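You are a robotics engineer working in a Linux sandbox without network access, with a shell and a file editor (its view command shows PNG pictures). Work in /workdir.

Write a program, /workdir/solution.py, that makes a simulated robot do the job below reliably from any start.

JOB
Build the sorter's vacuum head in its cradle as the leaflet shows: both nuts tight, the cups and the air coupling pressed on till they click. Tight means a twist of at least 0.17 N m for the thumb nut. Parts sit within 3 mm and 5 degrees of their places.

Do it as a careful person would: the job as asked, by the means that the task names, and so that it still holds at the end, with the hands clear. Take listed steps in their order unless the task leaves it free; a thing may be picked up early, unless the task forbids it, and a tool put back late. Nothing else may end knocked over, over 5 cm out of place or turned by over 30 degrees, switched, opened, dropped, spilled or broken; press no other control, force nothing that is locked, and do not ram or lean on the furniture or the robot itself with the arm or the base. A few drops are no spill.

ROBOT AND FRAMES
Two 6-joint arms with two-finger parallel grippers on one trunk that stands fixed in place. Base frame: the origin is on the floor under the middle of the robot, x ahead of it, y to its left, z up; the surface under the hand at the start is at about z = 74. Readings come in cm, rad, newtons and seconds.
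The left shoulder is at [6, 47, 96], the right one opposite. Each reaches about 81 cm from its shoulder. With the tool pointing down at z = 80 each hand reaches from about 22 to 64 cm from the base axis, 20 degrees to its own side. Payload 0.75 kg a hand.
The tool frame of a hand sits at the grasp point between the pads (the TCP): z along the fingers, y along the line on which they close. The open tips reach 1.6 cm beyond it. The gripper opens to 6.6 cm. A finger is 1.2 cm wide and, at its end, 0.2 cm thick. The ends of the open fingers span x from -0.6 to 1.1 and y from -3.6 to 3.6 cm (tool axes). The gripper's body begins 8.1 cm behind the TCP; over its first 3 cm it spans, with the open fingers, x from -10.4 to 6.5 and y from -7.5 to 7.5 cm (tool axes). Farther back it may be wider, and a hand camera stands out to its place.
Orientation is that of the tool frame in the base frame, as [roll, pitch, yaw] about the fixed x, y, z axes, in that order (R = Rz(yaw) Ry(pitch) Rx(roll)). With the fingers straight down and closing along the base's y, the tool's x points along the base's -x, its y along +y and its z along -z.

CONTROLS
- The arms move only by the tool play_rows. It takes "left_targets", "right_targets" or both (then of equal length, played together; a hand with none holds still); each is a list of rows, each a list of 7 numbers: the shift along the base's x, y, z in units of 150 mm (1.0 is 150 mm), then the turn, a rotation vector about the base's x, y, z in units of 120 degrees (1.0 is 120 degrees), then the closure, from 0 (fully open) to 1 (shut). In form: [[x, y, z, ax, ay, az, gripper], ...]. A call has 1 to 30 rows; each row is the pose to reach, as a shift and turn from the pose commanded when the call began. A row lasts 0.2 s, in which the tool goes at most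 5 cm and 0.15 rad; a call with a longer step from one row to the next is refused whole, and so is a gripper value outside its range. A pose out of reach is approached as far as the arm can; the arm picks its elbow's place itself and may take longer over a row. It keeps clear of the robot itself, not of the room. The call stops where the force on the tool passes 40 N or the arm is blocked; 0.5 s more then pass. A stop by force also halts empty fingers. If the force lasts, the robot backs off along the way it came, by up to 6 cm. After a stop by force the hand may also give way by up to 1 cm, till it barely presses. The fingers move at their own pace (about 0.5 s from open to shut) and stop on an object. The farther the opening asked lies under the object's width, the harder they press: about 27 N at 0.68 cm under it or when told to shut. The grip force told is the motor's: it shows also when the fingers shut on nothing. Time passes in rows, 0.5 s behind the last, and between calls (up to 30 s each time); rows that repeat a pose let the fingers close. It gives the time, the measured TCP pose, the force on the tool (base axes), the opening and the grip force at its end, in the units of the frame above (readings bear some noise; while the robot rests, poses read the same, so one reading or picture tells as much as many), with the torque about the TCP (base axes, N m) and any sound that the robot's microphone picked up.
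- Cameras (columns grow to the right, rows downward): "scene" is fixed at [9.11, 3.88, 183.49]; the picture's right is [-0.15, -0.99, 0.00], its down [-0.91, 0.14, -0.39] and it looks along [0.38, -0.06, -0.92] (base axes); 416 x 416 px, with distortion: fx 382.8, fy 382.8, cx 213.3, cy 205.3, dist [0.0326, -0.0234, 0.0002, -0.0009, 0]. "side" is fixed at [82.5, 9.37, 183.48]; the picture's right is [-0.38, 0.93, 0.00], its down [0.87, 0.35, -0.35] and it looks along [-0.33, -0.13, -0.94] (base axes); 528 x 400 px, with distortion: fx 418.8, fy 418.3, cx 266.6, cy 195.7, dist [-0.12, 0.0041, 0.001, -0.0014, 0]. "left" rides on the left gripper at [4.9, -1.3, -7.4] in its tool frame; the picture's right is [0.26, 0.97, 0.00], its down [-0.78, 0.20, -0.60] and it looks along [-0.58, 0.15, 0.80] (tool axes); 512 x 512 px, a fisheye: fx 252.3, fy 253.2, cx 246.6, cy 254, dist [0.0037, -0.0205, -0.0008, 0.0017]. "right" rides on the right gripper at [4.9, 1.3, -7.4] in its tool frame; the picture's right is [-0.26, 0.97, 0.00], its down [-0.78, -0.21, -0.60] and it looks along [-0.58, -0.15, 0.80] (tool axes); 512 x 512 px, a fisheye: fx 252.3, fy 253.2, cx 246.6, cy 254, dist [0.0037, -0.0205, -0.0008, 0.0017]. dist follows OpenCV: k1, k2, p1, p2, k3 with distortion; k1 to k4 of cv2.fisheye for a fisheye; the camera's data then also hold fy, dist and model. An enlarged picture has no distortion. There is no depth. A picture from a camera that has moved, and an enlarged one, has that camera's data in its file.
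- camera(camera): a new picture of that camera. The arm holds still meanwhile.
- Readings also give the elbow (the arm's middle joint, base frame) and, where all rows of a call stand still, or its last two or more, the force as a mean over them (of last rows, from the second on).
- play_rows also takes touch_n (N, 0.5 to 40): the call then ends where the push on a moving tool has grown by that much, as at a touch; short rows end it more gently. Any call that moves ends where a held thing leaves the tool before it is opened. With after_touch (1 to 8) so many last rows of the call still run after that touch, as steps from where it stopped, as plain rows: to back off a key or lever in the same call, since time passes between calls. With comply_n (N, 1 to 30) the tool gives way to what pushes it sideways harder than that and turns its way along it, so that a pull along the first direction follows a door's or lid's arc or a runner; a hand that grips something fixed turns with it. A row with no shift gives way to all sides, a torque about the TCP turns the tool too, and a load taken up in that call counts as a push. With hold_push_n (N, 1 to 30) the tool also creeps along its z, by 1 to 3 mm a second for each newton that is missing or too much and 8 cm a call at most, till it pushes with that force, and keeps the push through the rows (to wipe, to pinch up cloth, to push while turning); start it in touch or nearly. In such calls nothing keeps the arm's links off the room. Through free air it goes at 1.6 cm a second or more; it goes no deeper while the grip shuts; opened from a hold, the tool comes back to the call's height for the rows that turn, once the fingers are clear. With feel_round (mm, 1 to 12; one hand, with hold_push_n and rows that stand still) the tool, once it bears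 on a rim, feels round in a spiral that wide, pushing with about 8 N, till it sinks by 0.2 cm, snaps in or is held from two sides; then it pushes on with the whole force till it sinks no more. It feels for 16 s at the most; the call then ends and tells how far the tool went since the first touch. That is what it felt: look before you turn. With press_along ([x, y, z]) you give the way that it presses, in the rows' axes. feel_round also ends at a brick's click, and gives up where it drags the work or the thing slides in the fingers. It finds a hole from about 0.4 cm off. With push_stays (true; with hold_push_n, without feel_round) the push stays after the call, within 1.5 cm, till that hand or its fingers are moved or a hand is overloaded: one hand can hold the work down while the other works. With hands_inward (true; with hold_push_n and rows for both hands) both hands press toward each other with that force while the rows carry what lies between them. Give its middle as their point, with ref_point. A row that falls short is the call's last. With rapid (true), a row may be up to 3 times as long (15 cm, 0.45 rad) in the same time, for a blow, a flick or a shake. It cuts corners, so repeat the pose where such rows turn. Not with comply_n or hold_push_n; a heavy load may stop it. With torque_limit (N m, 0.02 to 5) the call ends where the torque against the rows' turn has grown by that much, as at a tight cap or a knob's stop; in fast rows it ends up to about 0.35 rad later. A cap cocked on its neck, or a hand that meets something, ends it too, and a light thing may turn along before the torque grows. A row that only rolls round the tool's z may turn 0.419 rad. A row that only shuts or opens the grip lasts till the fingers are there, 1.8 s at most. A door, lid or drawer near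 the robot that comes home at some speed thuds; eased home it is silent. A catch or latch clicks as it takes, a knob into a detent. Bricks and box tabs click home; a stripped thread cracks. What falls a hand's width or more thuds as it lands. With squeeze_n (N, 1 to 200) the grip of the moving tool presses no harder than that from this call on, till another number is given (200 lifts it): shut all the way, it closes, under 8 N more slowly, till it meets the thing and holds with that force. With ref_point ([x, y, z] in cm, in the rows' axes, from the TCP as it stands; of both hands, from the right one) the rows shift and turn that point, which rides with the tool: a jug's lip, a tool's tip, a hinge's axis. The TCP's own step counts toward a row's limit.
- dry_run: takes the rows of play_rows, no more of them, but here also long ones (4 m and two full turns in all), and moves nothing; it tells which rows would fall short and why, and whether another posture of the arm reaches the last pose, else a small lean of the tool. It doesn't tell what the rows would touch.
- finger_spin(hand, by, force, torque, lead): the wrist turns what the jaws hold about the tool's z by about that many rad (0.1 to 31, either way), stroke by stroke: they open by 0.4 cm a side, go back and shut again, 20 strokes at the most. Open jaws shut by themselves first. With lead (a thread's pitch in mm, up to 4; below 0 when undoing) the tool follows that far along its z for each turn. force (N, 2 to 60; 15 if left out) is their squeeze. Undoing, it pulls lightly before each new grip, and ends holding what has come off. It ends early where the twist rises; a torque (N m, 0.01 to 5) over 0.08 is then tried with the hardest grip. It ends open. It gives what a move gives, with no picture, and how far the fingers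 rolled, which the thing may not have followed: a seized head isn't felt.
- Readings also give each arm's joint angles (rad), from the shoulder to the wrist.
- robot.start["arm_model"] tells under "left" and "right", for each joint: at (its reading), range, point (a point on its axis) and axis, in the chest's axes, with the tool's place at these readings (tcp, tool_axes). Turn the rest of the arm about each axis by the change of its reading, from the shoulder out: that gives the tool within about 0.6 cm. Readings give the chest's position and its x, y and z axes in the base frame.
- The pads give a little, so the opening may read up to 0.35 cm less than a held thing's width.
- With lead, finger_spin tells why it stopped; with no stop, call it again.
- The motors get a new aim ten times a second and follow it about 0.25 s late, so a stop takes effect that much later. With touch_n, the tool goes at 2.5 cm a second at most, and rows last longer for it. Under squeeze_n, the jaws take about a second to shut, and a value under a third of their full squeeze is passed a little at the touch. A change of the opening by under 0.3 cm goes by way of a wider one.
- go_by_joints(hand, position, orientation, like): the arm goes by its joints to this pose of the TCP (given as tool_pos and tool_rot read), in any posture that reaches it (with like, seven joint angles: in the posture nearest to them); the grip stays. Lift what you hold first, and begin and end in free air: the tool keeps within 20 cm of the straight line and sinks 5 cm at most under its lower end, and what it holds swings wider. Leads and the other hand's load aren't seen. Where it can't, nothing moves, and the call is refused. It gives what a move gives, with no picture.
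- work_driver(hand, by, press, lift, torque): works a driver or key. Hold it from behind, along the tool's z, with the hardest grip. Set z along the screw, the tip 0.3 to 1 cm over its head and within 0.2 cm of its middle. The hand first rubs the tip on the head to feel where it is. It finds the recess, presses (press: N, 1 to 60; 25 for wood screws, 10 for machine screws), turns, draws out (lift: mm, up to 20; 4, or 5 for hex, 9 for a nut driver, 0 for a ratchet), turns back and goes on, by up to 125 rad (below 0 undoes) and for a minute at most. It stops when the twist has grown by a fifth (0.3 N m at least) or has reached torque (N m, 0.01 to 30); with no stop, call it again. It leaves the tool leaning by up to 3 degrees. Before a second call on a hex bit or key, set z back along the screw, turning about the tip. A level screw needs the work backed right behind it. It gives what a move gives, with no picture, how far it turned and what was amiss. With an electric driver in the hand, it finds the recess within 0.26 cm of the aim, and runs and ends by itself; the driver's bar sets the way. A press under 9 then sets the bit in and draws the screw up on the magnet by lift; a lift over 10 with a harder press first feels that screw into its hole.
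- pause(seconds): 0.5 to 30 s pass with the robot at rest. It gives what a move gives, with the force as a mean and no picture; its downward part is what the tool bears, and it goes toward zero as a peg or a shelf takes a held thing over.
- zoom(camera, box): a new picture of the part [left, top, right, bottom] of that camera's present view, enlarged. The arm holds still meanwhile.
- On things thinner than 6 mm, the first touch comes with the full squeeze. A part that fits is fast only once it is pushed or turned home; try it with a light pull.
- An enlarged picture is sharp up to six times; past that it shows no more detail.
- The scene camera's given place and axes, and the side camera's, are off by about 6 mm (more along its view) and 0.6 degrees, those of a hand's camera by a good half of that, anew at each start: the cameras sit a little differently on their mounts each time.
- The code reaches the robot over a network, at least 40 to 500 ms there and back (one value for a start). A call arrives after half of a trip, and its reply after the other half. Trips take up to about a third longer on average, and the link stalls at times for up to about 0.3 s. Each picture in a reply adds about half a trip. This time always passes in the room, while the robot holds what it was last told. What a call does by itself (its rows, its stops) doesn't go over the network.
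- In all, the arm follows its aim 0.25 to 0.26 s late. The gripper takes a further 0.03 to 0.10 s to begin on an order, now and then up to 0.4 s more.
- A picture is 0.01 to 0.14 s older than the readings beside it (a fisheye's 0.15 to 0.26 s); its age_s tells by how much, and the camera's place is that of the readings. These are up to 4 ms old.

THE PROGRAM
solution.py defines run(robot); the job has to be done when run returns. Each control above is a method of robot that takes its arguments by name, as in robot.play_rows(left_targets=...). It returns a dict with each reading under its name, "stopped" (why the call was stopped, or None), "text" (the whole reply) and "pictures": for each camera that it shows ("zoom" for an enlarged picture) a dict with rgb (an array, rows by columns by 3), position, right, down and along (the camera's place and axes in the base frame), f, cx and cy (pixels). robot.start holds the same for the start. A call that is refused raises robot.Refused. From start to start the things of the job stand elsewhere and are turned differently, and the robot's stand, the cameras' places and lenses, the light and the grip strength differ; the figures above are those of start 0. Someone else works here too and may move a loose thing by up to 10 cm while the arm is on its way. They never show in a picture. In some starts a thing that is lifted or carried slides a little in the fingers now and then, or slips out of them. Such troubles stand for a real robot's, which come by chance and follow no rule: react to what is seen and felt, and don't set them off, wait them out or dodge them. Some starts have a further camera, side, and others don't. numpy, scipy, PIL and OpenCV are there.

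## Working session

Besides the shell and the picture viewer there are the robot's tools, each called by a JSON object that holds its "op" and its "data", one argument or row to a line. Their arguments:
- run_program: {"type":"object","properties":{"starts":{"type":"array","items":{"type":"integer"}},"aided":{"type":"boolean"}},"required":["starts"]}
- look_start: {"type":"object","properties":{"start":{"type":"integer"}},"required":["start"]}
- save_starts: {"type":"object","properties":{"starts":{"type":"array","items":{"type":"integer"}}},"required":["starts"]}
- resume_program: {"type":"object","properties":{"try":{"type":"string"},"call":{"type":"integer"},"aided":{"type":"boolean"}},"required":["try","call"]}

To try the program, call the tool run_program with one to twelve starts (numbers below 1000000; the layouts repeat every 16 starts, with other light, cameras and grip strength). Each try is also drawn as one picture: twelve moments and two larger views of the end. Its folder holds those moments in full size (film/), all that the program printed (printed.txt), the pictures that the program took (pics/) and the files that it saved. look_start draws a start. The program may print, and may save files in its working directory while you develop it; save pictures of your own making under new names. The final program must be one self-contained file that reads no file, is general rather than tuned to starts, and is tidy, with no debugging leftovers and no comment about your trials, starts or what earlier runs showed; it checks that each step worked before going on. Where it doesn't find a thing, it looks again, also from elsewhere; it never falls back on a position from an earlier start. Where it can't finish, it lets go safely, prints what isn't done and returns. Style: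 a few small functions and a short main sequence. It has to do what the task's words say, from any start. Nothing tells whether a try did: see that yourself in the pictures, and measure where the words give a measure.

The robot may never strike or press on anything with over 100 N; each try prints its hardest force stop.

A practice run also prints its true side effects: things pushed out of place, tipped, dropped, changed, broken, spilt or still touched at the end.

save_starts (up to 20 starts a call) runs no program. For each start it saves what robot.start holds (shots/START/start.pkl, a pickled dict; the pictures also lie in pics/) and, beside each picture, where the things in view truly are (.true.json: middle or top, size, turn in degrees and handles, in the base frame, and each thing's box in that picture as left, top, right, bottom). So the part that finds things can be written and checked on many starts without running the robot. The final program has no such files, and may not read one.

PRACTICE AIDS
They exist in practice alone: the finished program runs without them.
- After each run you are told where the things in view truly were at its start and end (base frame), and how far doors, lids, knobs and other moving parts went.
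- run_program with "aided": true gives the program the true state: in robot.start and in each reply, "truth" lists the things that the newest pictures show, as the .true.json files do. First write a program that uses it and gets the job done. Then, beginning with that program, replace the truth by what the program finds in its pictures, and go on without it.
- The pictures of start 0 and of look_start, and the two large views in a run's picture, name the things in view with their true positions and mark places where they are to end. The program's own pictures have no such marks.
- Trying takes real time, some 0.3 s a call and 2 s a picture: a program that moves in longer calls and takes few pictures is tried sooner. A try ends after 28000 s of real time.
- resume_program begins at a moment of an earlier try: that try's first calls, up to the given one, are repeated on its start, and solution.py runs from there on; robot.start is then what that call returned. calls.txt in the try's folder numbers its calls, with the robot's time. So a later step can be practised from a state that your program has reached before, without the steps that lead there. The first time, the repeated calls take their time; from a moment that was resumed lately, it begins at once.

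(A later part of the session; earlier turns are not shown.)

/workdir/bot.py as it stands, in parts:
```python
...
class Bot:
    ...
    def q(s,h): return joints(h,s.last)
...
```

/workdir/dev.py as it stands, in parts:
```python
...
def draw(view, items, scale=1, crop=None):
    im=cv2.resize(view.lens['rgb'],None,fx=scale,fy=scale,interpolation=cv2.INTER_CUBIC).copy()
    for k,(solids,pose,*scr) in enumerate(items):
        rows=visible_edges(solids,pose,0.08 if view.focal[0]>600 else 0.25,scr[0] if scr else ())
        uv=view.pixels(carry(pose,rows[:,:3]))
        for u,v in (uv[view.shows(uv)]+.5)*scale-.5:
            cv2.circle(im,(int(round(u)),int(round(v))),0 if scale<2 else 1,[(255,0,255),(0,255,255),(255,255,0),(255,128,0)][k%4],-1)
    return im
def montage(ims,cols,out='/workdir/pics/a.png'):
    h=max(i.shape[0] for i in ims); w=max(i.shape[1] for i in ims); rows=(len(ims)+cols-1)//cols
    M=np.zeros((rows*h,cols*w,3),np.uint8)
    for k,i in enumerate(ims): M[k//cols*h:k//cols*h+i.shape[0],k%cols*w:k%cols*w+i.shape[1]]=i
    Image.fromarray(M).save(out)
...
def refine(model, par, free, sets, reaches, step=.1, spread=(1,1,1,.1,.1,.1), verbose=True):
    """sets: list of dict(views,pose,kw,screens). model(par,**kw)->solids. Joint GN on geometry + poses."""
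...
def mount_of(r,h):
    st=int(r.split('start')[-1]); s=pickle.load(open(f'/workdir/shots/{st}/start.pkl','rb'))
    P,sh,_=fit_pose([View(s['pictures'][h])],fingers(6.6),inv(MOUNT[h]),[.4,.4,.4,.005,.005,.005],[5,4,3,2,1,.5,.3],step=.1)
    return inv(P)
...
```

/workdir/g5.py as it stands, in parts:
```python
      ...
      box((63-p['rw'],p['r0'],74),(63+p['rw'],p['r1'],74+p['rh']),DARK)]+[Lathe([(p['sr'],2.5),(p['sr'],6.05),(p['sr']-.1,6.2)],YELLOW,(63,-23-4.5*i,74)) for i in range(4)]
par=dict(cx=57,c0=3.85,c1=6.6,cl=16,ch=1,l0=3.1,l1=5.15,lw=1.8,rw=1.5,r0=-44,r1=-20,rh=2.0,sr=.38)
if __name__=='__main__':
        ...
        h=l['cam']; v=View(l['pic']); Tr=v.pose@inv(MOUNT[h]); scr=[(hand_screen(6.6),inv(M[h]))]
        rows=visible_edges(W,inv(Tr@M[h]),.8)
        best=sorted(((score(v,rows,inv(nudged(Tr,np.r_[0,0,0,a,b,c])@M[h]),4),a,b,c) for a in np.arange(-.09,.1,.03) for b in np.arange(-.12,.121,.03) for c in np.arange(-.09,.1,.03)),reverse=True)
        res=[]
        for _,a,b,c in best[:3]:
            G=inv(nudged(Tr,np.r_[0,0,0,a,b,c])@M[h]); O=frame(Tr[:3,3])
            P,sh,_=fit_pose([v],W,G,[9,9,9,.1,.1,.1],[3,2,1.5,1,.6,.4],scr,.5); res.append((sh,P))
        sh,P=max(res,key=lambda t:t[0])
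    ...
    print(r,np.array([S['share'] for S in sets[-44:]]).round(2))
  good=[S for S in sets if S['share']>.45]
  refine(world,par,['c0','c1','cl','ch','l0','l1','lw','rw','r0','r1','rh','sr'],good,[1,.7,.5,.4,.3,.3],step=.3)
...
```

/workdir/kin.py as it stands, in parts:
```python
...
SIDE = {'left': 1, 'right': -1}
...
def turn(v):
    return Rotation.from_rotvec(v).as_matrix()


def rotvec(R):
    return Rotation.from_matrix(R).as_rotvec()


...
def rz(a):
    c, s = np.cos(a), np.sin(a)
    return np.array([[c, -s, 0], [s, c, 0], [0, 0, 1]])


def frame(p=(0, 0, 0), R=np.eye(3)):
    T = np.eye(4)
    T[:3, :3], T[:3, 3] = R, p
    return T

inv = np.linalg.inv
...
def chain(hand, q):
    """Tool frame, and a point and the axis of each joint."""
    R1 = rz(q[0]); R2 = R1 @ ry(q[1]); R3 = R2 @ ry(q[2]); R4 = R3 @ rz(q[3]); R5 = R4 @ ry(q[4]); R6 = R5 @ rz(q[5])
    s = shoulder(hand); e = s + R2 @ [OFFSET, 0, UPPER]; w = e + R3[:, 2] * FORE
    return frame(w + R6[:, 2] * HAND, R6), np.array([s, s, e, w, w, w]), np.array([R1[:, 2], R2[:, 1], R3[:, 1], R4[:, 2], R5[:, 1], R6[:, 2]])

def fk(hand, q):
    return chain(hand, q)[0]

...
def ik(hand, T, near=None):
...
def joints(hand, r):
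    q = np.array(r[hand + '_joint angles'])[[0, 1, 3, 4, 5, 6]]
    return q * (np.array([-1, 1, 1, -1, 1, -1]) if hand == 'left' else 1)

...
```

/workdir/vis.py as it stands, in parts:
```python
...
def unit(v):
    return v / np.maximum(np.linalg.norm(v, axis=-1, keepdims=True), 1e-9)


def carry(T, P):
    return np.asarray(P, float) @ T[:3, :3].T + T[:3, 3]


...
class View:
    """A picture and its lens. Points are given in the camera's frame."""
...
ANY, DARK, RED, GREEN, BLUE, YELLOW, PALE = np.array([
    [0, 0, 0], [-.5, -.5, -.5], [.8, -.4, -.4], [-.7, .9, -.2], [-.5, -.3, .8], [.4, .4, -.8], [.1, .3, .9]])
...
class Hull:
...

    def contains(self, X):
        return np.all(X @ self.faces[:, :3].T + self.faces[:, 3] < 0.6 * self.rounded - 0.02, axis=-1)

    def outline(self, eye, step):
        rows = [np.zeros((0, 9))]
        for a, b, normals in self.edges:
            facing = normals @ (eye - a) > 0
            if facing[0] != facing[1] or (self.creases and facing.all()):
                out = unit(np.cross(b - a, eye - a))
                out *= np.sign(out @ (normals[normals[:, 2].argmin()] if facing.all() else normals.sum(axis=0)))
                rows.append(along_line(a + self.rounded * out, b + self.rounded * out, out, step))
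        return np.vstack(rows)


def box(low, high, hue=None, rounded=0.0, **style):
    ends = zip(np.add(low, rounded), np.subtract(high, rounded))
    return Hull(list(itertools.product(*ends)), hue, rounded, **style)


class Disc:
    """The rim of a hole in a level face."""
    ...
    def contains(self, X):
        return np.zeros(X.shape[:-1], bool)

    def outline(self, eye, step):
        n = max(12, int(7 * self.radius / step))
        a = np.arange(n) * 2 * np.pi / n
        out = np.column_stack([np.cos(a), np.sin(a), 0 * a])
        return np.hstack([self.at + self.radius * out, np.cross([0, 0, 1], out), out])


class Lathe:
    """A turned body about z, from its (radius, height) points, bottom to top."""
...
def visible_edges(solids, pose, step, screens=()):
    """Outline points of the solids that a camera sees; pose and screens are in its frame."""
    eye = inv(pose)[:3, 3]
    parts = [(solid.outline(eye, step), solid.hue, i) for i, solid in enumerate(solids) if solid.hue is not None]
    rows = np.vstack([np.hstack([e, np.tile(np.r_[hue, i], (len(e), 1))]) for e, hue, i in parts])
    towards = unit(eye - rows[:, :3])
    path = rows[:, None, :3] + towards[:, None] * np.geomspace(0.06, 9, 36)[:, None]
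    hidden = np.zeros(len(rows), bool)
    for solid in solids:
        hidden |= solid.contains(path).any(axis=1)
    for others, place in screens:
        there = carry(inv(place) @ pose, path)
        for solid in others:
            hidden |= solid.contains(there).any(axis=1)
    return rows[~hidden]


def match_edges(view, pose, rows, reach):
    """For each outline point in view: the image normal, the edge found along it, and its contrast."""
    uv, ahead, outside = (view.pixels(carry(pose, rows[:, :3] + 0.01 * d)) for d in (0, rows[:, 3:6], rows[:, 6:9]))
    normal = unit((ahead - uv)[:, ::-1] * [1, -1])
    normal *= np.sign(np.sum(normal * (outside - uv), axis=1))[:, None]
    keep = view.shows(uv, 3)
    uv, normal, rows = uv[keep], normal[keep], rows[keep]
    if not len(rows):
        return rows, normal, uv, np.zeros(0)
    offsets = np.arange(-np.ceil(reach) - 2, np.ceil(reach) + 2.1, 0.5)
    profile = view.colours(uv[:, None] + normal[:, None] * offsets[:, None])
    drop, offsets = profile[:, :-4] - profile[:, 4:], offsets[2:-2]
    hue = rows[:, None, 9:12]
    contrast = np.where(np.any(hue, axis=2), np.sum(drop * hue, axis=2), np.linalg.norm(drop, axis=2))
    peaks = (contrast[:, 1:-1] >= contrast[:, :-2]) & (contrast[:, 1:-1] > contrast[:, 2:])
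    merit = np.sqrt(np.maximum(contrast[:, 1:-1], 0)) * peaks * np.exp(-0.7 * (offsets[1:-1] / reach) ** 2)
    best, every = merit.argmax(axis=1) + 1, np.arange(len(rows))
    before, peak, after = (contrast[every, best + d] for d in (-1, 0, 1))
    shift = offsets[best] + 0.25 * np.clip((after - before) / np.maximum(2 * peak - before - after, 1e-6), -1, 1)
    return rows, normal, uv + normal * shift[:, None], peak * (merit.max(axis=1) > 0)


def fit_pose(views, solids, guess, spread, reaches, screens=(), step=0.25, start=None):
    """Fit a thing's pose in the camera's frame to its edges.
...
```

View /workdir/pics/a.png

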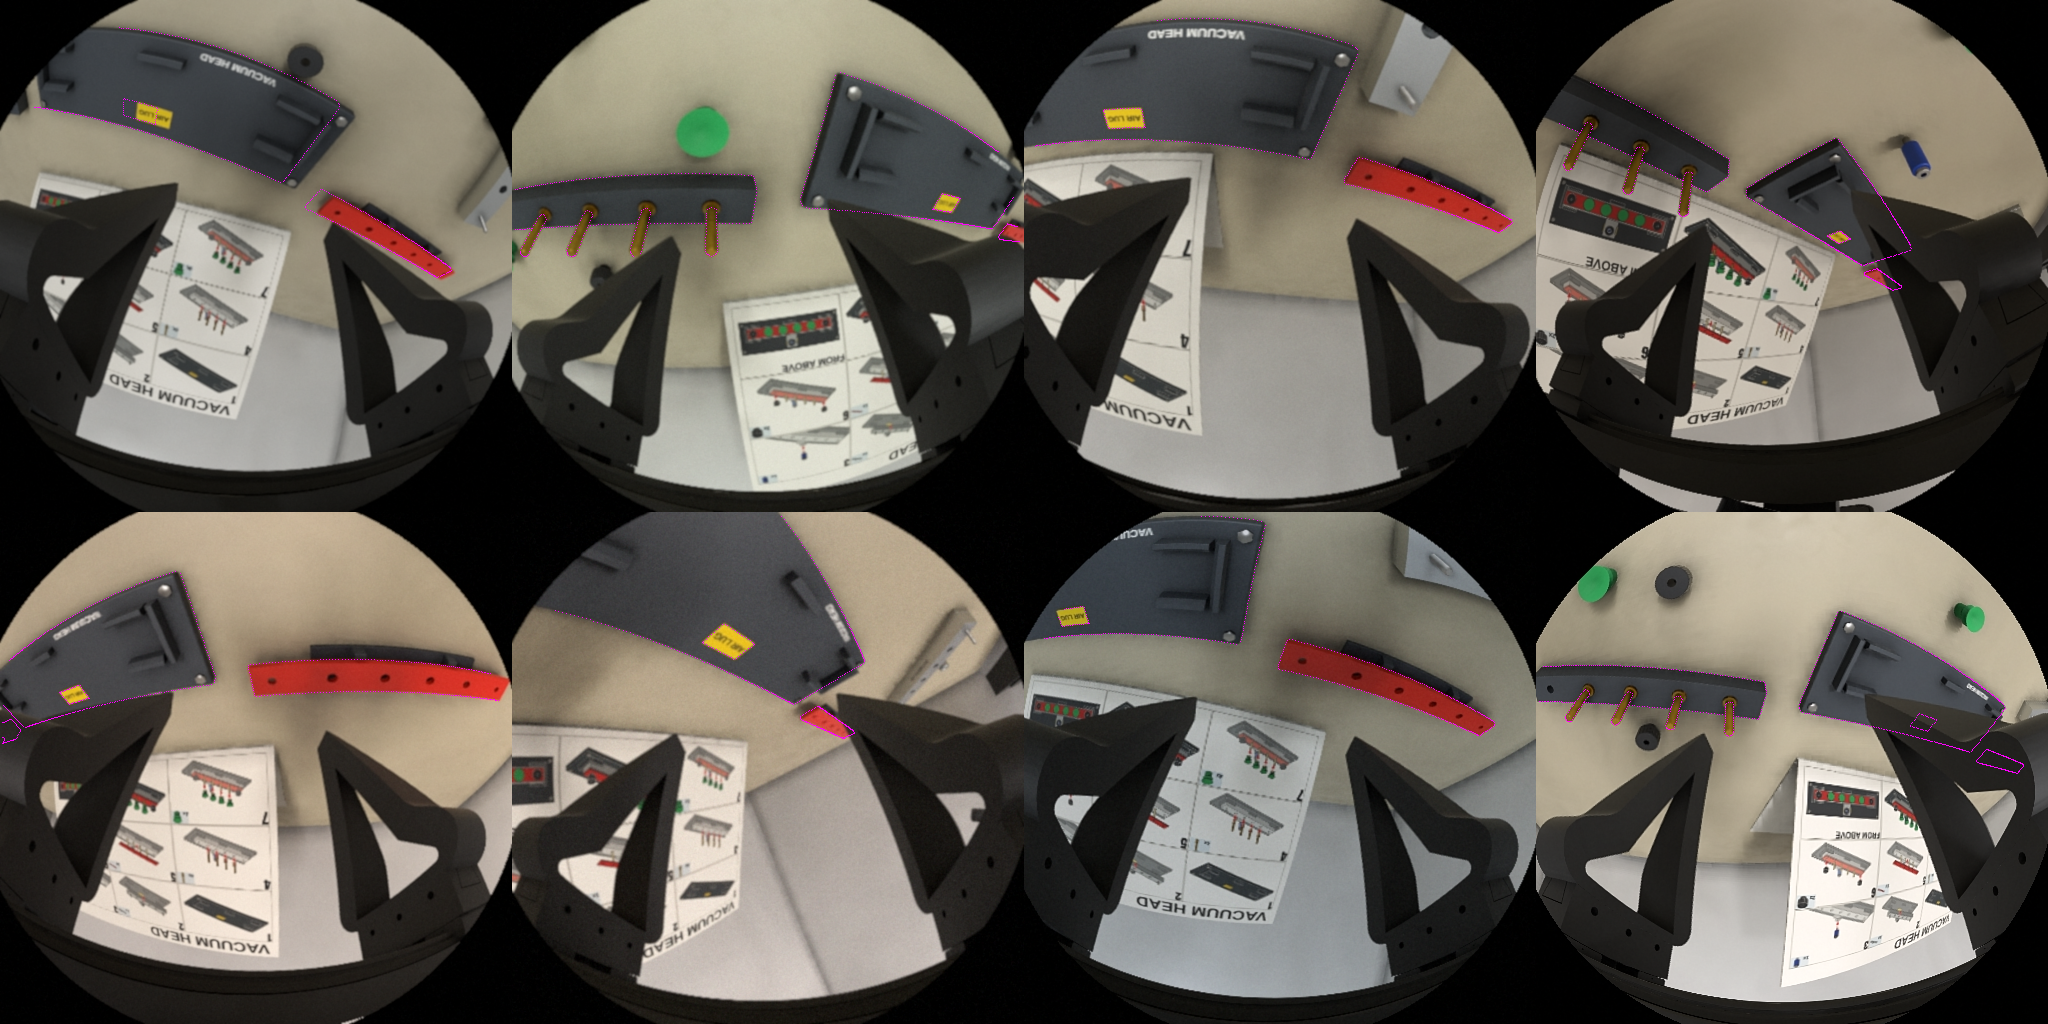

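```bash
cd /workdir; python3 - <<'EOF'
s=open('vis.py').read()
s=s.replace('''    def contains(self, X):
        return np.all(X @ self.faces[:, :3].T + self.faces[:, 3] < 0.6 * self.rounded - 0.02, axis=-1)
''','''    def hides(self, P, eye):
        depth = 0.6 * self.rounded - 0.01 - self.faces[:, 3] - P @ self.faces[:, :3].T
        rate = (eye - P) @ self.faces[:, :3].T + 1e-9
        enter = np.where(rate < 0, depth / rate, 0).max(axis=1)
        leave = np.where(rate > 0, depth / rate, 1).min(axis=1)
        return np.maximum(enter, 0) < np.minimum(leave, 1)
''')
s=s.replace('''    def contains(self, X):
        return np.zeros(X.shape[:-1], bool)
''','''    def hides(self, P, eye):
        return np.zeros(len(P), bool)
''')
a=s.index('    def contains(self, X):\n        X, (r, z)'); b=s.index('    def outline(self, eye, step):\n        eye, up')
s=s[:a]+'''    def hides(self, P, eye):
        (r, z), way = self.profile.T, unit(eye - P)
        middle = self.at + [0, 0, z.mean()]
        nearest, size = np.sum((middle - P) * way, axis=1), np.hypot(r.max(), np.ptp(z))
        near = np.linalg.norm(P + nearest[:, None] * way - middle, axis=1) < size
        t = nearest[near, None] + np.linspace(-size, size, 70)
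        X = (P[near] - self.at)[:, None] + t[..., None] * way[near, None]
        radius = np.interp(X[..., 2], z + 1e-6 * np.arange(len(z)), r, left=0, right=0)
        near[near] = np.any((np.hypot(X[..., 0], X[..., 1]) < radius - 0.015) & (t > 0.05), axis=1)
        return near

'''+s[b:]
a=s.index('    towards = unit(eye - rows'); b=s.index('def match_edges')
s=s[:a]+'''    for others, place in [(solids, pose), *screens]:
        there = inv(place) @ pose
        for solid in others:
            rows = rows[~solid.hides(carry(there, rows[:, :3]), carry(there, eye))]
    return rows


'''+s[b:]
open('vis.py','w').write(s)
s=open('g5.py').read()
s=s.replace("c0=3.85,c1=6.6,cl=16,ch=1,l0=3.1,l1=5.15,lw=1.8,rw=1.5,r0=-44,r1=-20,rh=2.0,sr=.38","c0=3.96,c1=6.5,cl=16,ch=1.17,l0=3.04,l1=5.07,lw=1.83,rw=1.48,r0=-44,r1=-20,rh=2.0,sr=.35")
s=s.replace("rows=visible_edges(W,inv(Tr@M[h]),.8)","rows=visible_edges(W,inv(Tr@M[h]),.8,scr)").replace("best[:3]","best[:4]").replace("S['share']>.45","S['share']>.8").replace("[3,2,1.5,1,.6,.4]","[4,3,2,1.5,1,.6,.4]")
open('g5.py','w').write(s)
EOF
export OMP_NUM_THREADS=1 OPENBLAS_NUM_THREADS=1; time python3 g5.py | tail -3
cat > g6.py <<'EOF'
exec(open('dev.py').read())
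sets=pickle.load(open('cal.pkl','rb'))
for r in ('runs/007_start0','runs/007_start9'):
  for h in ('right',):
    print(r,h)
    for S in sets:
        if S['r']!=r or S['h']!=h or S['share']<.85: continue
        T=inv(S['pose'])@inv(S['M']); q=ik(h,S['Tr']); d=ik(h,T)-q
        print(q.round(2),'d',np.degrees(d).round(1),'dp',(T[:3,3]-S['Tr'][:3,3]).round(2),'dr',np.degrees(rz(-q[0])@rotvec(T[:3,:3]@S['Tr'][:3,:3].T)).round(1))
EOF
python3 g6.py
```

```text
runs/007_start9 [0.93 0.96 1.   0.98 0.94 0.97 0.96 0.96 0.95 0.73 0.88 0.88 0.89 0.99 0.89 0.94 1.   0.94 0.99 1.   0.93 1.   0.9  0.98 0.94 0.98 0.91 0.91 0.96 0.91 0.87 0.48 0.96
 0.72 0.97 0.94 0.94 0.96 0.98 0.93 0.94 0.97 0.98 1.  ]
res 0.16 share 0.93 c0=3.953(2) c1=6.510(3) cl=16.001(2) ch=1.155(3) l0=3.043(3) l1=5.079(4) lw=1.828(3) rw=1.462(2) r0=-43.962(11) r1=-20.033(3) rh=1.992(4) sr=0.334(1)
runs/007_start0 right
[ 0.73  0.96  0.78 -0.06  1.07  0.16] d [ 0.2 -0.6  1.  -0.  -1.4  2.2] dp [-0.02  0.23  0.19] dr [ 0.7 -1.1 -1.9]
[ 0.42  0.8   1.09  0.09  1.02 -0.05] d [ 0.2 -0.5  1.  -0.2 -1.5  2.3] dp [0.04 0.2  0.1 ] dr [ 0.4 -0.9 -2.1]
[ 0.49  0.54  1.62 -0.46  0.42  0.33] d [ 0.3 -0.3  0.1 -0.2 -0.4  2.5] dp [-0.08  0.37  0.24] dr [ 1.3 -0.9 -1.4]
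[ 0.56  0.66  1.39  0.63  0.43 -1.07] d [ 0.1 -0.4  1.   1.8 -1.4 -0. ] dp [-0.03  0.04  0.1 ] dr [ 1.2 -0.6 -1.5]
[ 0.53  0.85  0.78 -0.05  1.42  0.74] d [ 0.1  0.2 -0.6  0.1 -0.1  2.2] dp [0.15 0.24 0.12] dr [ 0.3 -0.6 -2.1]
[ 0.7   0.65  1.3  -0.72  0.91  1.44] d [ 0.1 -0.2 -0.4  1.  -0.3  1. ] dp [-0.    0.4   0.33] dr [ 1.4 -1.4 -0.9]
[ 0.39  0.74  1.14  0.12  1.09 -0.37] d [ 0.2 -0.5  0.8 -0.1 -1.3  2.2] dp [0.05 0.19 0.08] dr [ 0.3 -0.7 -2.1]
[ 0.48  0.72  1.11 -0.03  1.27  0.35] d [ 0.2 -0.2  0.1 -0.1 -0.7  2.3] dp [0.11 0.25 0.1 ] dr [ 0.1 -0.8 -2.1]
[ 0.82  0.71  1.21 -0.53  0.91  0.96] d [ 0.3 -0.4  0.5 -0.2 -0.9  2.4] dp [-0.13  0.38  0.22] dr [ 0.9 -1.7 -1.3]
[ 0.64  0.77  1.07 -0.18  0.92 -2.38] d [ 0.1  0.  -0.2  0.3 -0.4  2. ] dp [0.05 0.28 0.13] dr [ 1.1 -0.8 -1.7]
[ 0.73  1.03  0.55 -0.17  1.27 -1.03] d [ 0.4 -2.2  4.6 -0.9 -3.8  3.1] dp [-0.16  0.26  0.03] dr [ 0.1 -1.8 -1.7]
[0.54 0.38 1.59 0.01 1.16 0.06] d [ 0.5 -0.4  0.8 -0.3 -1.5  2.8] dp [-0.03  0.3  -0.03] dr [-0.2 -1.1 -2.2]
[ 0.33  0.36  1.88  0.89  0.58 -1.3 ] d [ 0.5 -0.4  1.2  1.4 -2.1  0.4] dp [-0.13  0.08 -0.14] dr [ 0.3 -0.3 -2. ]
[ 0.51  0.23  1.84  0.34  0.69 -0.65] d [ 0.6 -0.4  0.9 -0.4 -1.9  2.6] dp [-0.09  0.25  0.  ] dr [ 0.4 -0.7 -2.1]
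[ 0.83  0.24  1.96 -0.19  0.67  0.86] d [ 0.4 -0.5  1.  -0.6 -1.7  2.6] dp [-0.17  0.25  0.07] dr [ 0.5 -1.6 -1.5]
[ 0.63  0.2   1.8   0.1   0.92 -0.38] d [ 0.7 -0.4  0.9 -0.6 -1.9  2.9] dp [-0.08  0.32 -0.09] dr [ 0.1 -1.1 -2.1]
[ 0.41  0.11  2.18 -0.06  0.39 -2.7 ] d [ 0.6 -0.4  0.6 -1.4 -1.2  3.7] dp [-0.07  0.27  0.11] dr [ 0.7 -1.1 -1.7]
[ 0.48  0.19  1.92 -0.35  0.83 -0.5 ] d [ 0.7 -0.4  0.6 -0.8 -1.1  3.4] dp [-0.09  0.38  0.06] dr [ 0.3 -1.6 -1.8]
[ 0.75  0.29  1.78  0.32  0.82 -2.39] d [-3.3 -2.5 -1.5  1.8  6.8 -0.2] dp [ 0.43 -1.81  2.49] dr [ 2.6  2.3 -1.9]
runs/007_start9 right
[ 0.6   0.84  0.95 -0.15  1.04  0.76] d [-1.4 -2.   3.5  4.6 -3.2 -4.9] dp [-0.16 -0.2   0.23] dr [ 2.9 -1.3  2.5]
[ 0.5   1.06  0.65  0.45  1.1  -0.96] d [-1.4 -3.   5.7  5.1 -4.  -6.6] dp [ 0.29 -0.42  0.86] dr [ 2.4 -3.5  1.5]
[ 0.53  0.59  1.6   0.31  0.38 -0.63] d [-1.3 -1.1  1.7  5.6 -2.1 -6.3] dp [ 0.47 -0.8   0.6 ] dr [ 0.6 -2.1 -0.1]
[ 0.55  0.75  1.24  0.33  0.79 -0.76] d [-1.2 -1.8  3.4  5.1 -3.7 -6.1] dp [ 0.25 -0.36  0.57] dr [ 1.6 -3.4  0.9]
[ 0.57  0.6   1.39 -0.56  0.72  0.72] d [-1.3 -1.5  2.4  3.9 -2.8 -4.2] dp [-0.35 -0.43 -0.08] dr [ 2.1 -0.2  1.8]
[ 0.61  0.58  1.36 -0.03  0.83  0.43] d [-1.3 -1.7  2.8  4.6 -3.1 -5.2] dp [-0.08 -0.24  0.36] dr [ 2.3 -2.1  1.7]
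[ 0.41  0.57  1.37  0.52  0.91 -1.43] d [-1.7 -0.7  1.1  4.7 -1.2 -5.6] dp [ 0.64 -0.47  0.76] dr [ 2.3 -3.   0.7]
[ 0.44  0.67  1.17  0.06  1.1  -0.09] d [-1.4 -1.7  3.1  4.4 -3.3 -5.2] dp [-0.05 -0.08  0.28] dr [ 3.  -2.4  2.2]
[ 0.36  0.86  0.76  0.1   1.46 -0.82] d [-1.5 -2.3  4.3  4.3 -3.6 -5.3] dp [-0.02 -0.05  0.23] dr [ 3.8 -2.3  3. ]
[ 0.51  0.75  1.11 -0.    0.86 -1.54] d [-1.6 -0.7  1.3  5.2 -1.8 -5.6] dp [ 0.24 -0.26  0.23] dr [ 2.6 -1.4  1.9]
[ 0.75  0.81  0.97  0.05  0.95 -1.66] d [-0.8 -2.7  4.9  3.7 -4.7 -4.5] dp [-0.2  -0.13  0.47] dr [ 1.6 -2.7  2.1]
[ 0.52  0.62  1.3  -0.25  0.82 -0.98] d [-1.3 -1.5  2.6  4.1 -3.1 -4.7] dp [-0.17 -0.3   0.11] dr [ 2.2 -1.2  2.1]
[ 0.56  0.09  2.04  0.    0.93 -0.17] d [-1.3 -1.2  1.6  4.4 -2.2 -5. ] dp [-0.24  0.3   0.09] dr [ 3.1 -2.   1.3]
[ 0.58  0.41  1.51  0.45  0.81 -0.5 ] d [-1.4 -1.5  2.4  5.1 -2.5 -6.1] dp [ 0.31 -0.39  0.72] dr [ 1.7 -3.4  0.8]
[ 1.02  0.35  1.64 -0.57  0.52  0.87] d [-1.2 -1.7  1.9  4.7 -2.4 -4.9] dp [-0.22 -0.5   0.38] dr [ 1.7 -0.7  1.6]
[ 0.25  0.34  1.77  0.45  0.73 -1.08] d [-1.6 -1.1  1.8  4.8 -2.1 -6. ] dp [ 0.34 -0.56  0.54] dr [ 1.4 -3.   0.3]
[ 0.34  0.43  1.67  0.09  0.91 -0.67] d [-1.5 -1.   1.6  4.4 -2.2 -5.4] dp [ 0.09 -0.1   0.26] dr [ 2.8 -2.1  1.3]
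[ 0.62  0.33  1.79  0.03  0.79 -1.62] d [-1.1 -1.3  1.8  4.  -2.3 -4.7] dp [-0.1   0.04  0.35] dr [ 2.2 -2.1  1.2]
[ 0.89  0.83  0.7  -0.08  1.44 -1.08] d [-1.4 -2.3  3.4  4.7 -2.6 -4.7] dp [-0.22  0.02  0.53] dr [ 3.8 -1.4  3.5]
[0.76 0.58 1.3  0.14 1.14 2.7 ] d [-1.2 -1.2  1.4  4.4 -1.7 -4.6] dp [-0.02  0.28  0.67] dr [ 3.4 -2.3  1.7]
real	2m34.577s
user	2m33.452s
sys	0m1.020s
```

```bash
cd /workdir; export OMP_NUM_THREADS=1 OPENBLAS_NUM_THREADS=1; cat > g7.py <<'EOF'
exec(open('dev.py').read())
from scipy.optimize import least_squares
sets=[S for S in pickle.load(open('cal.pkl','rb')) if S['share']>.87]
keys=sorted({(S['r'],S['h']) for S in sets})
def torques(h,q,cx=-1.):
    T,p,a=chain(h,q)
    pts=[(1,(p[1]+p[2])/2,.8),(2,(p[2]+p[3])/2,.75),(5,carry(T,[cx,0,-12]),1.0)]
    return np.array([sum(m*np.cross(c-p[j],[0,0,-.098])@a[j] for k,c,m in pts if k>=j) for j in range(6)])
for S in sets:
    S['q']=ik(S['h'],S['Tr']); S['tau']=torques(S['h'],S['q']); S['C']=inv(S['pose']); S['k']=keys.index((S['r'],S['h']))
def run(name,use):
    n=len(keys)
    def un(x): return x[:12]*use,x[12:].reshape(n,12)
    def errs(x):
        g,per=un(x); E=[]
        for S in sets:
            o=per[S['k']]; q=S['q']+o[:6]+g[:6]*S['tau']+g[6:]*np.tanh(S['tau']/.03)
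            T=fk(S['h'],q)@frame(o[6:9],turn(o[9:]))@S['M']
            E.append(np.r_[S['C'][:3,3]-T[:3,3],rotvec(S['C'][:3,:3]@T[:3,:3].T)])
        return np.array(E)
    def f(x):
        g,per=un(x)
        return np.r_[(errs(x)/[.06,.06,.06,.003,.003,.003]).ravel(),(per/[.05,.05,.05,.1,.1,.1,.2,.2,.2,.005,.005,.005]).ravel(),x[:12]/.1]
    x=np.zeros(12+12*n); r=f(x); J=np.column_stack([(f(x+d)-r)*1e5 for d in np.eye(len(x))*1e-5])
    for i in range(25):
        r=f(x); w=1/(1+(r/(10 if i<5 else 2))**2); x=x-np.linalg.solve(J.T@(J*w[:,None]),J.T@(w*r))
    E=errs(x); g,per=un(x)
    print(name,'mad',1.48*np.median(np.abs(E),0)*[10,10,10,57.3,57.3,57.3],'g',np.degrees(g))
    return E,per
run('offsets',np.zeros(12))
run('compl',np.r_[np.ones(6),np.zeros(6)])
E,per=run('both',np.ones(12))
for k,o in zip(keys,per): print(k[0][-7:],k[1],np.degrees(o[:6]).round(1),o[6:9].round(2),np.degrees(o[9:]).round(2),'rms',(1.48*np.median(np.abs(E[[S['k']==keys.index(k) for S in sets]]),0)*[10,10,10,57.3,57.3,57.3]).round(2))
print(np.mean([S['tau'] for S in sets],0),np.std([S['tau'] for S in sets],0))
EOF
time python3 g7.py
```

```text
offsets mad [0.99  0.859 0.916 0.126 0.327 0.13 ] g [0. 0. 0. 0. 0. 0. 0. 0. 0. 0. 0. 0.]
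compl mad [1.05  0.849 0.978 0.12  0.31  0.122] g [ 0.    -0.013  0.065  0.074  0.012 -2.324  0.     0.     0.     0.     0.     0.   ]
both mad [1.028 0.848 0.974 0.117 0.306 0.126] g [ 0.    -0.014  0.071  0.098 -0.105  0.02   0.     0.177 -0.311 -0.005  0.063 -0.101]
_start0 left [-1.5 -0.4  0.6  3.9 -1.1  3.3] [0.03 0.01 0.18] [ 0.01 -0.05  0.01] rms [0.51 0.71 0.47 0.16 0.24 0.12]
_start0 right [ 0.2 -0.6  0.8 -0.2 -1.2  2.3] [-0.01  0.1   0.12] [ 0.03 -0.01  0.01] rms [0.66 1.12 1.08 0.1  0.4  0.13]
start13 left [ 1.1  0.3 -0.5 -2.2  1.   0.9] [ 0.02  0.   -0.07] [ 0.05 -0.05  0.  ] rms [1.08 1.21 1.19 0.14 0.29 0.14]
start13 right [ 1.3  0.8 -1.2 -4.4  1.6  0.9] [-0.01  0.05 -0.11] [0.06 0.36 0.  ] rms [1.68 0.63 0.8  0.07 0.28 0.19]
_start5 left [ 0.3  0.2 -0.6 -0.2  0.9  5.2] [ 0.05 -0.06  0.04] [ 0.05 -0.13  0.01] rms [1.08 0.52 0.99 0.11 0.41 0.08]
_start5 right [ 0.5 -0.5  0.9 -0.7 -1.5  2.5] [-0.03 -0.   -0.05] [ 0.3  -0.2   0.01] rms [0.53 0.49 0.66 0.09 0.3  0.09]
_start9 left [-1.3  1.2 -1.5  4.1  1.4  0. ] [-0.03 -0.05 -0.17] [0.   0.14 0.  ] rms [1.76 0.92 1.32 0.19 0.33 0.13]
_start9 right [-1.2 -1.   1.5  4.3 -2.1 -4.9] [ 0.16 -0.04 -0.12] [-0.09 -0.22 -0.01] rms [1.32 1.28 0.97 0.17 0.27 0.15]
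[ 0.     8.401  4.005 -0.008  0.226 -0.002] [0.    1.343 0.25  0.205 0.138 0.016]
real	0m5.863s
user	0m5.801s
sys	0m0.044s
```

```bash
cd /workdir; export OMP_NUM_THREADS=1 OPENBLAS_NUM_THREADS=1
cat > g8.py <<'EOF'
exec(open('dev.py').read())
L=pickle.load(open('runs/005_start0/log.pkl','rb')); V=[View(l['pic']) for l in L]
OFF={'left':np.radians([-1.5,-.4,.6,3.9,-1.1,3.3]),'right':np.radians([.2,-.6,.8,-.2,-1.2,2.3])}
M={h:mount_of('start0',h) for h in SIDE}
def campose(i):
    h=L[i]['cam']; q=joints(h,L[i]['read']); return fk(h,q+OFF[h])@M[h]
def coup(p): return [Lathe([(p['rs']-.08,0),(p['rs'],.08),(p['rs'],p['z1'])],ANY),Lathe([(p['r'],p['z1']),(p['r'],p['z2']),(p['r']-.1,p['z2']+.1)],BLUE),Lathe([(p['rt'],p['z2']+.1),(p['rt'],4.3)],ANY)]
def cup(p): return [Lathe([(p['r0'],0),(p['r0'],p['z0']),(p['r1'],p['z0']+.03),(p['r2'],p['z2']),(p['r3'],p['z3']),(p['r4'],2.6)],GREEN)]
def nut(p): return [Lathe([(p['r0'],0),(p['r0'],p['z0']),(p['r1'],p['z0']),(p['r1'],2.15),(p['r1']-.05,2.2)],DARK)]
def stem(p): return [Lathe([(.6,1.6),(.6,p['z0']),(p['r1'],p['z0']),(p['r1'],5.68),(p['r1']-.1,5.8)],YELLOW)]
def block(p): return [box((-13.5,-1.8,0),(13.5,1.8,p['H']),ANY,above=.1,creases=True),box((-p['lw'],1.8,0),(p['lw'],5.8,p['lh']),ANY,above=.1,creases=True),
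   Lathe([(p['br'],p['lh']),(p['br'],p['bh']-.05),(p['br']-.05,p['bh'])],ANY,(0,p['by'],0)),Disc((0,p['by'],p['bh']),p['pr'],DARK)]+[Disc((x*p['s'],0,p['H']),p['hr'],DARK) for x in (-3,-1,1,3)]+[Lathe([(p['sr'],p['H']),(p['sr'],4.7),(p['sr']-.1,4.8)],ANY,(x*p['sx'],0,0)) for x in (-1,1)]
ims=[]
sp=[1,1,.15,.003,.003,.003]
for model,par,i,pos in ((coup,dict(rs=.4,z1=1.3,r=.9,z2=3.8,rt=.65),9,(43,-30,74)),(cup,dict(r0=1,z0=1.1,r1=.9,r2=1.3,z2=1.55,r3=.9,z3=2.0,r4=1.45),11,(42.6,-8.8,74)),(nut,dict(r0=.75,z0=.8,r1=1.25),17,(50.8,10,74)),(stem,dict(z0=1.8,r1=.35),13,(63,-27.5,74.4))):
    G=inv(campose(i))@frame(pos); P,s,_=fit_pose(V[i:i+2],model(par),G,sp,[2,1,.5])
    S=dict(views=V[i:i+2],pose=P,guess=G,spread=[.06,.06,.06,.002,.002,.002])
    refine(model,par,list(par),[S],[1,.7,.5,.4,.3,.2,.2,.1],step=.05); print((campose(i)@S['pose'])[:3,3])
    ims.append(draw(V[i+1],[(model(par),S['pose'])]))
par=dict(H=2.4,lw=1.55,lh=1.0,br=1.1,bh=2.2,by=4.4,pr=.5,s=2.3,hr=.625,sr=.28,sx=11.8)
Tb=frame([40.77,29.1+1.6,74],rz(np.radians(-159))); Tb=frame(np.array([41.1,28.8,74])-rz(np.radians(-159))[:,1]*2,rz(np.radians(-159)))
sets=[dict(views=V[i:i+2],pose=inv(campose(i))@Tb,guess=inv(campose(i))@Tb,spread=[.3,.3,.2,.004,.004,.02]) for i in (19,21)]
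sets.append(dict(views=V[3:6],pose=inv(V[3].pose)@Tb,guess=inv(V[3].pose)@Tb,spread=[.5,.5,.5,.01,.01,.02]))
for S in sets: S['pose']=fit_pose(S['views'],block(par),S['pose'],S['spread'],[2,1,.5] if S is not sets[2] else [.5,.3,.2,.1])[0]
refine(block,par,list(par),sets,[.4,.3,.3,.2,.2,.15,.1,.1])
ims+=[draw(V[20],[(block(par),sets[0]['pose'])]),draw(V[22],[(block(par),sets[1]['pose'])]),draw(V[19],[(block(par),sets[0]['pose'])]),draw(V[4],[(block(par),sets[2]['pose'])])]
montage(ims,4)
EOF
time python3 g8.py
```

```text
res 0.28 share 0.84 rs=0.401(3) z1=1.249(4) r=0.893(2) z2=3.876(7) rt=0.656(3)
[ 42.892 -30.354  73.854]
res 0.45 share 0.70 r0=0.907(2) z0=1.283(317) r1=0.922(386) r2=1.258(3) z2=1.587(4) r3=0.768(22) z3=2.072(21) r4=1.467(3)
[42.669 -9.039 73.894]
res 1.04 share 0.41 r0=0.691(4) z0=0.894(6) r1=1.290(6)
[50.712  9.887 73.966]
res 0.51 share 0.58 z0=1.663(15) r1=0.331(4)
[ 62.938 -27.446  74.413]
res 0.24 share 0.86 H=2.606(12) lw=1.561(3) lh=1.227(15) br=1.088(3) bh=2.571(15) by=4.404(4) pr=0.452(4) s=2.304(2) hr=0.626(2) sr=0.295(2) sx=11.823(6)
real	0m4.754s
user	0m4.561s
sys	0m0.137s
```

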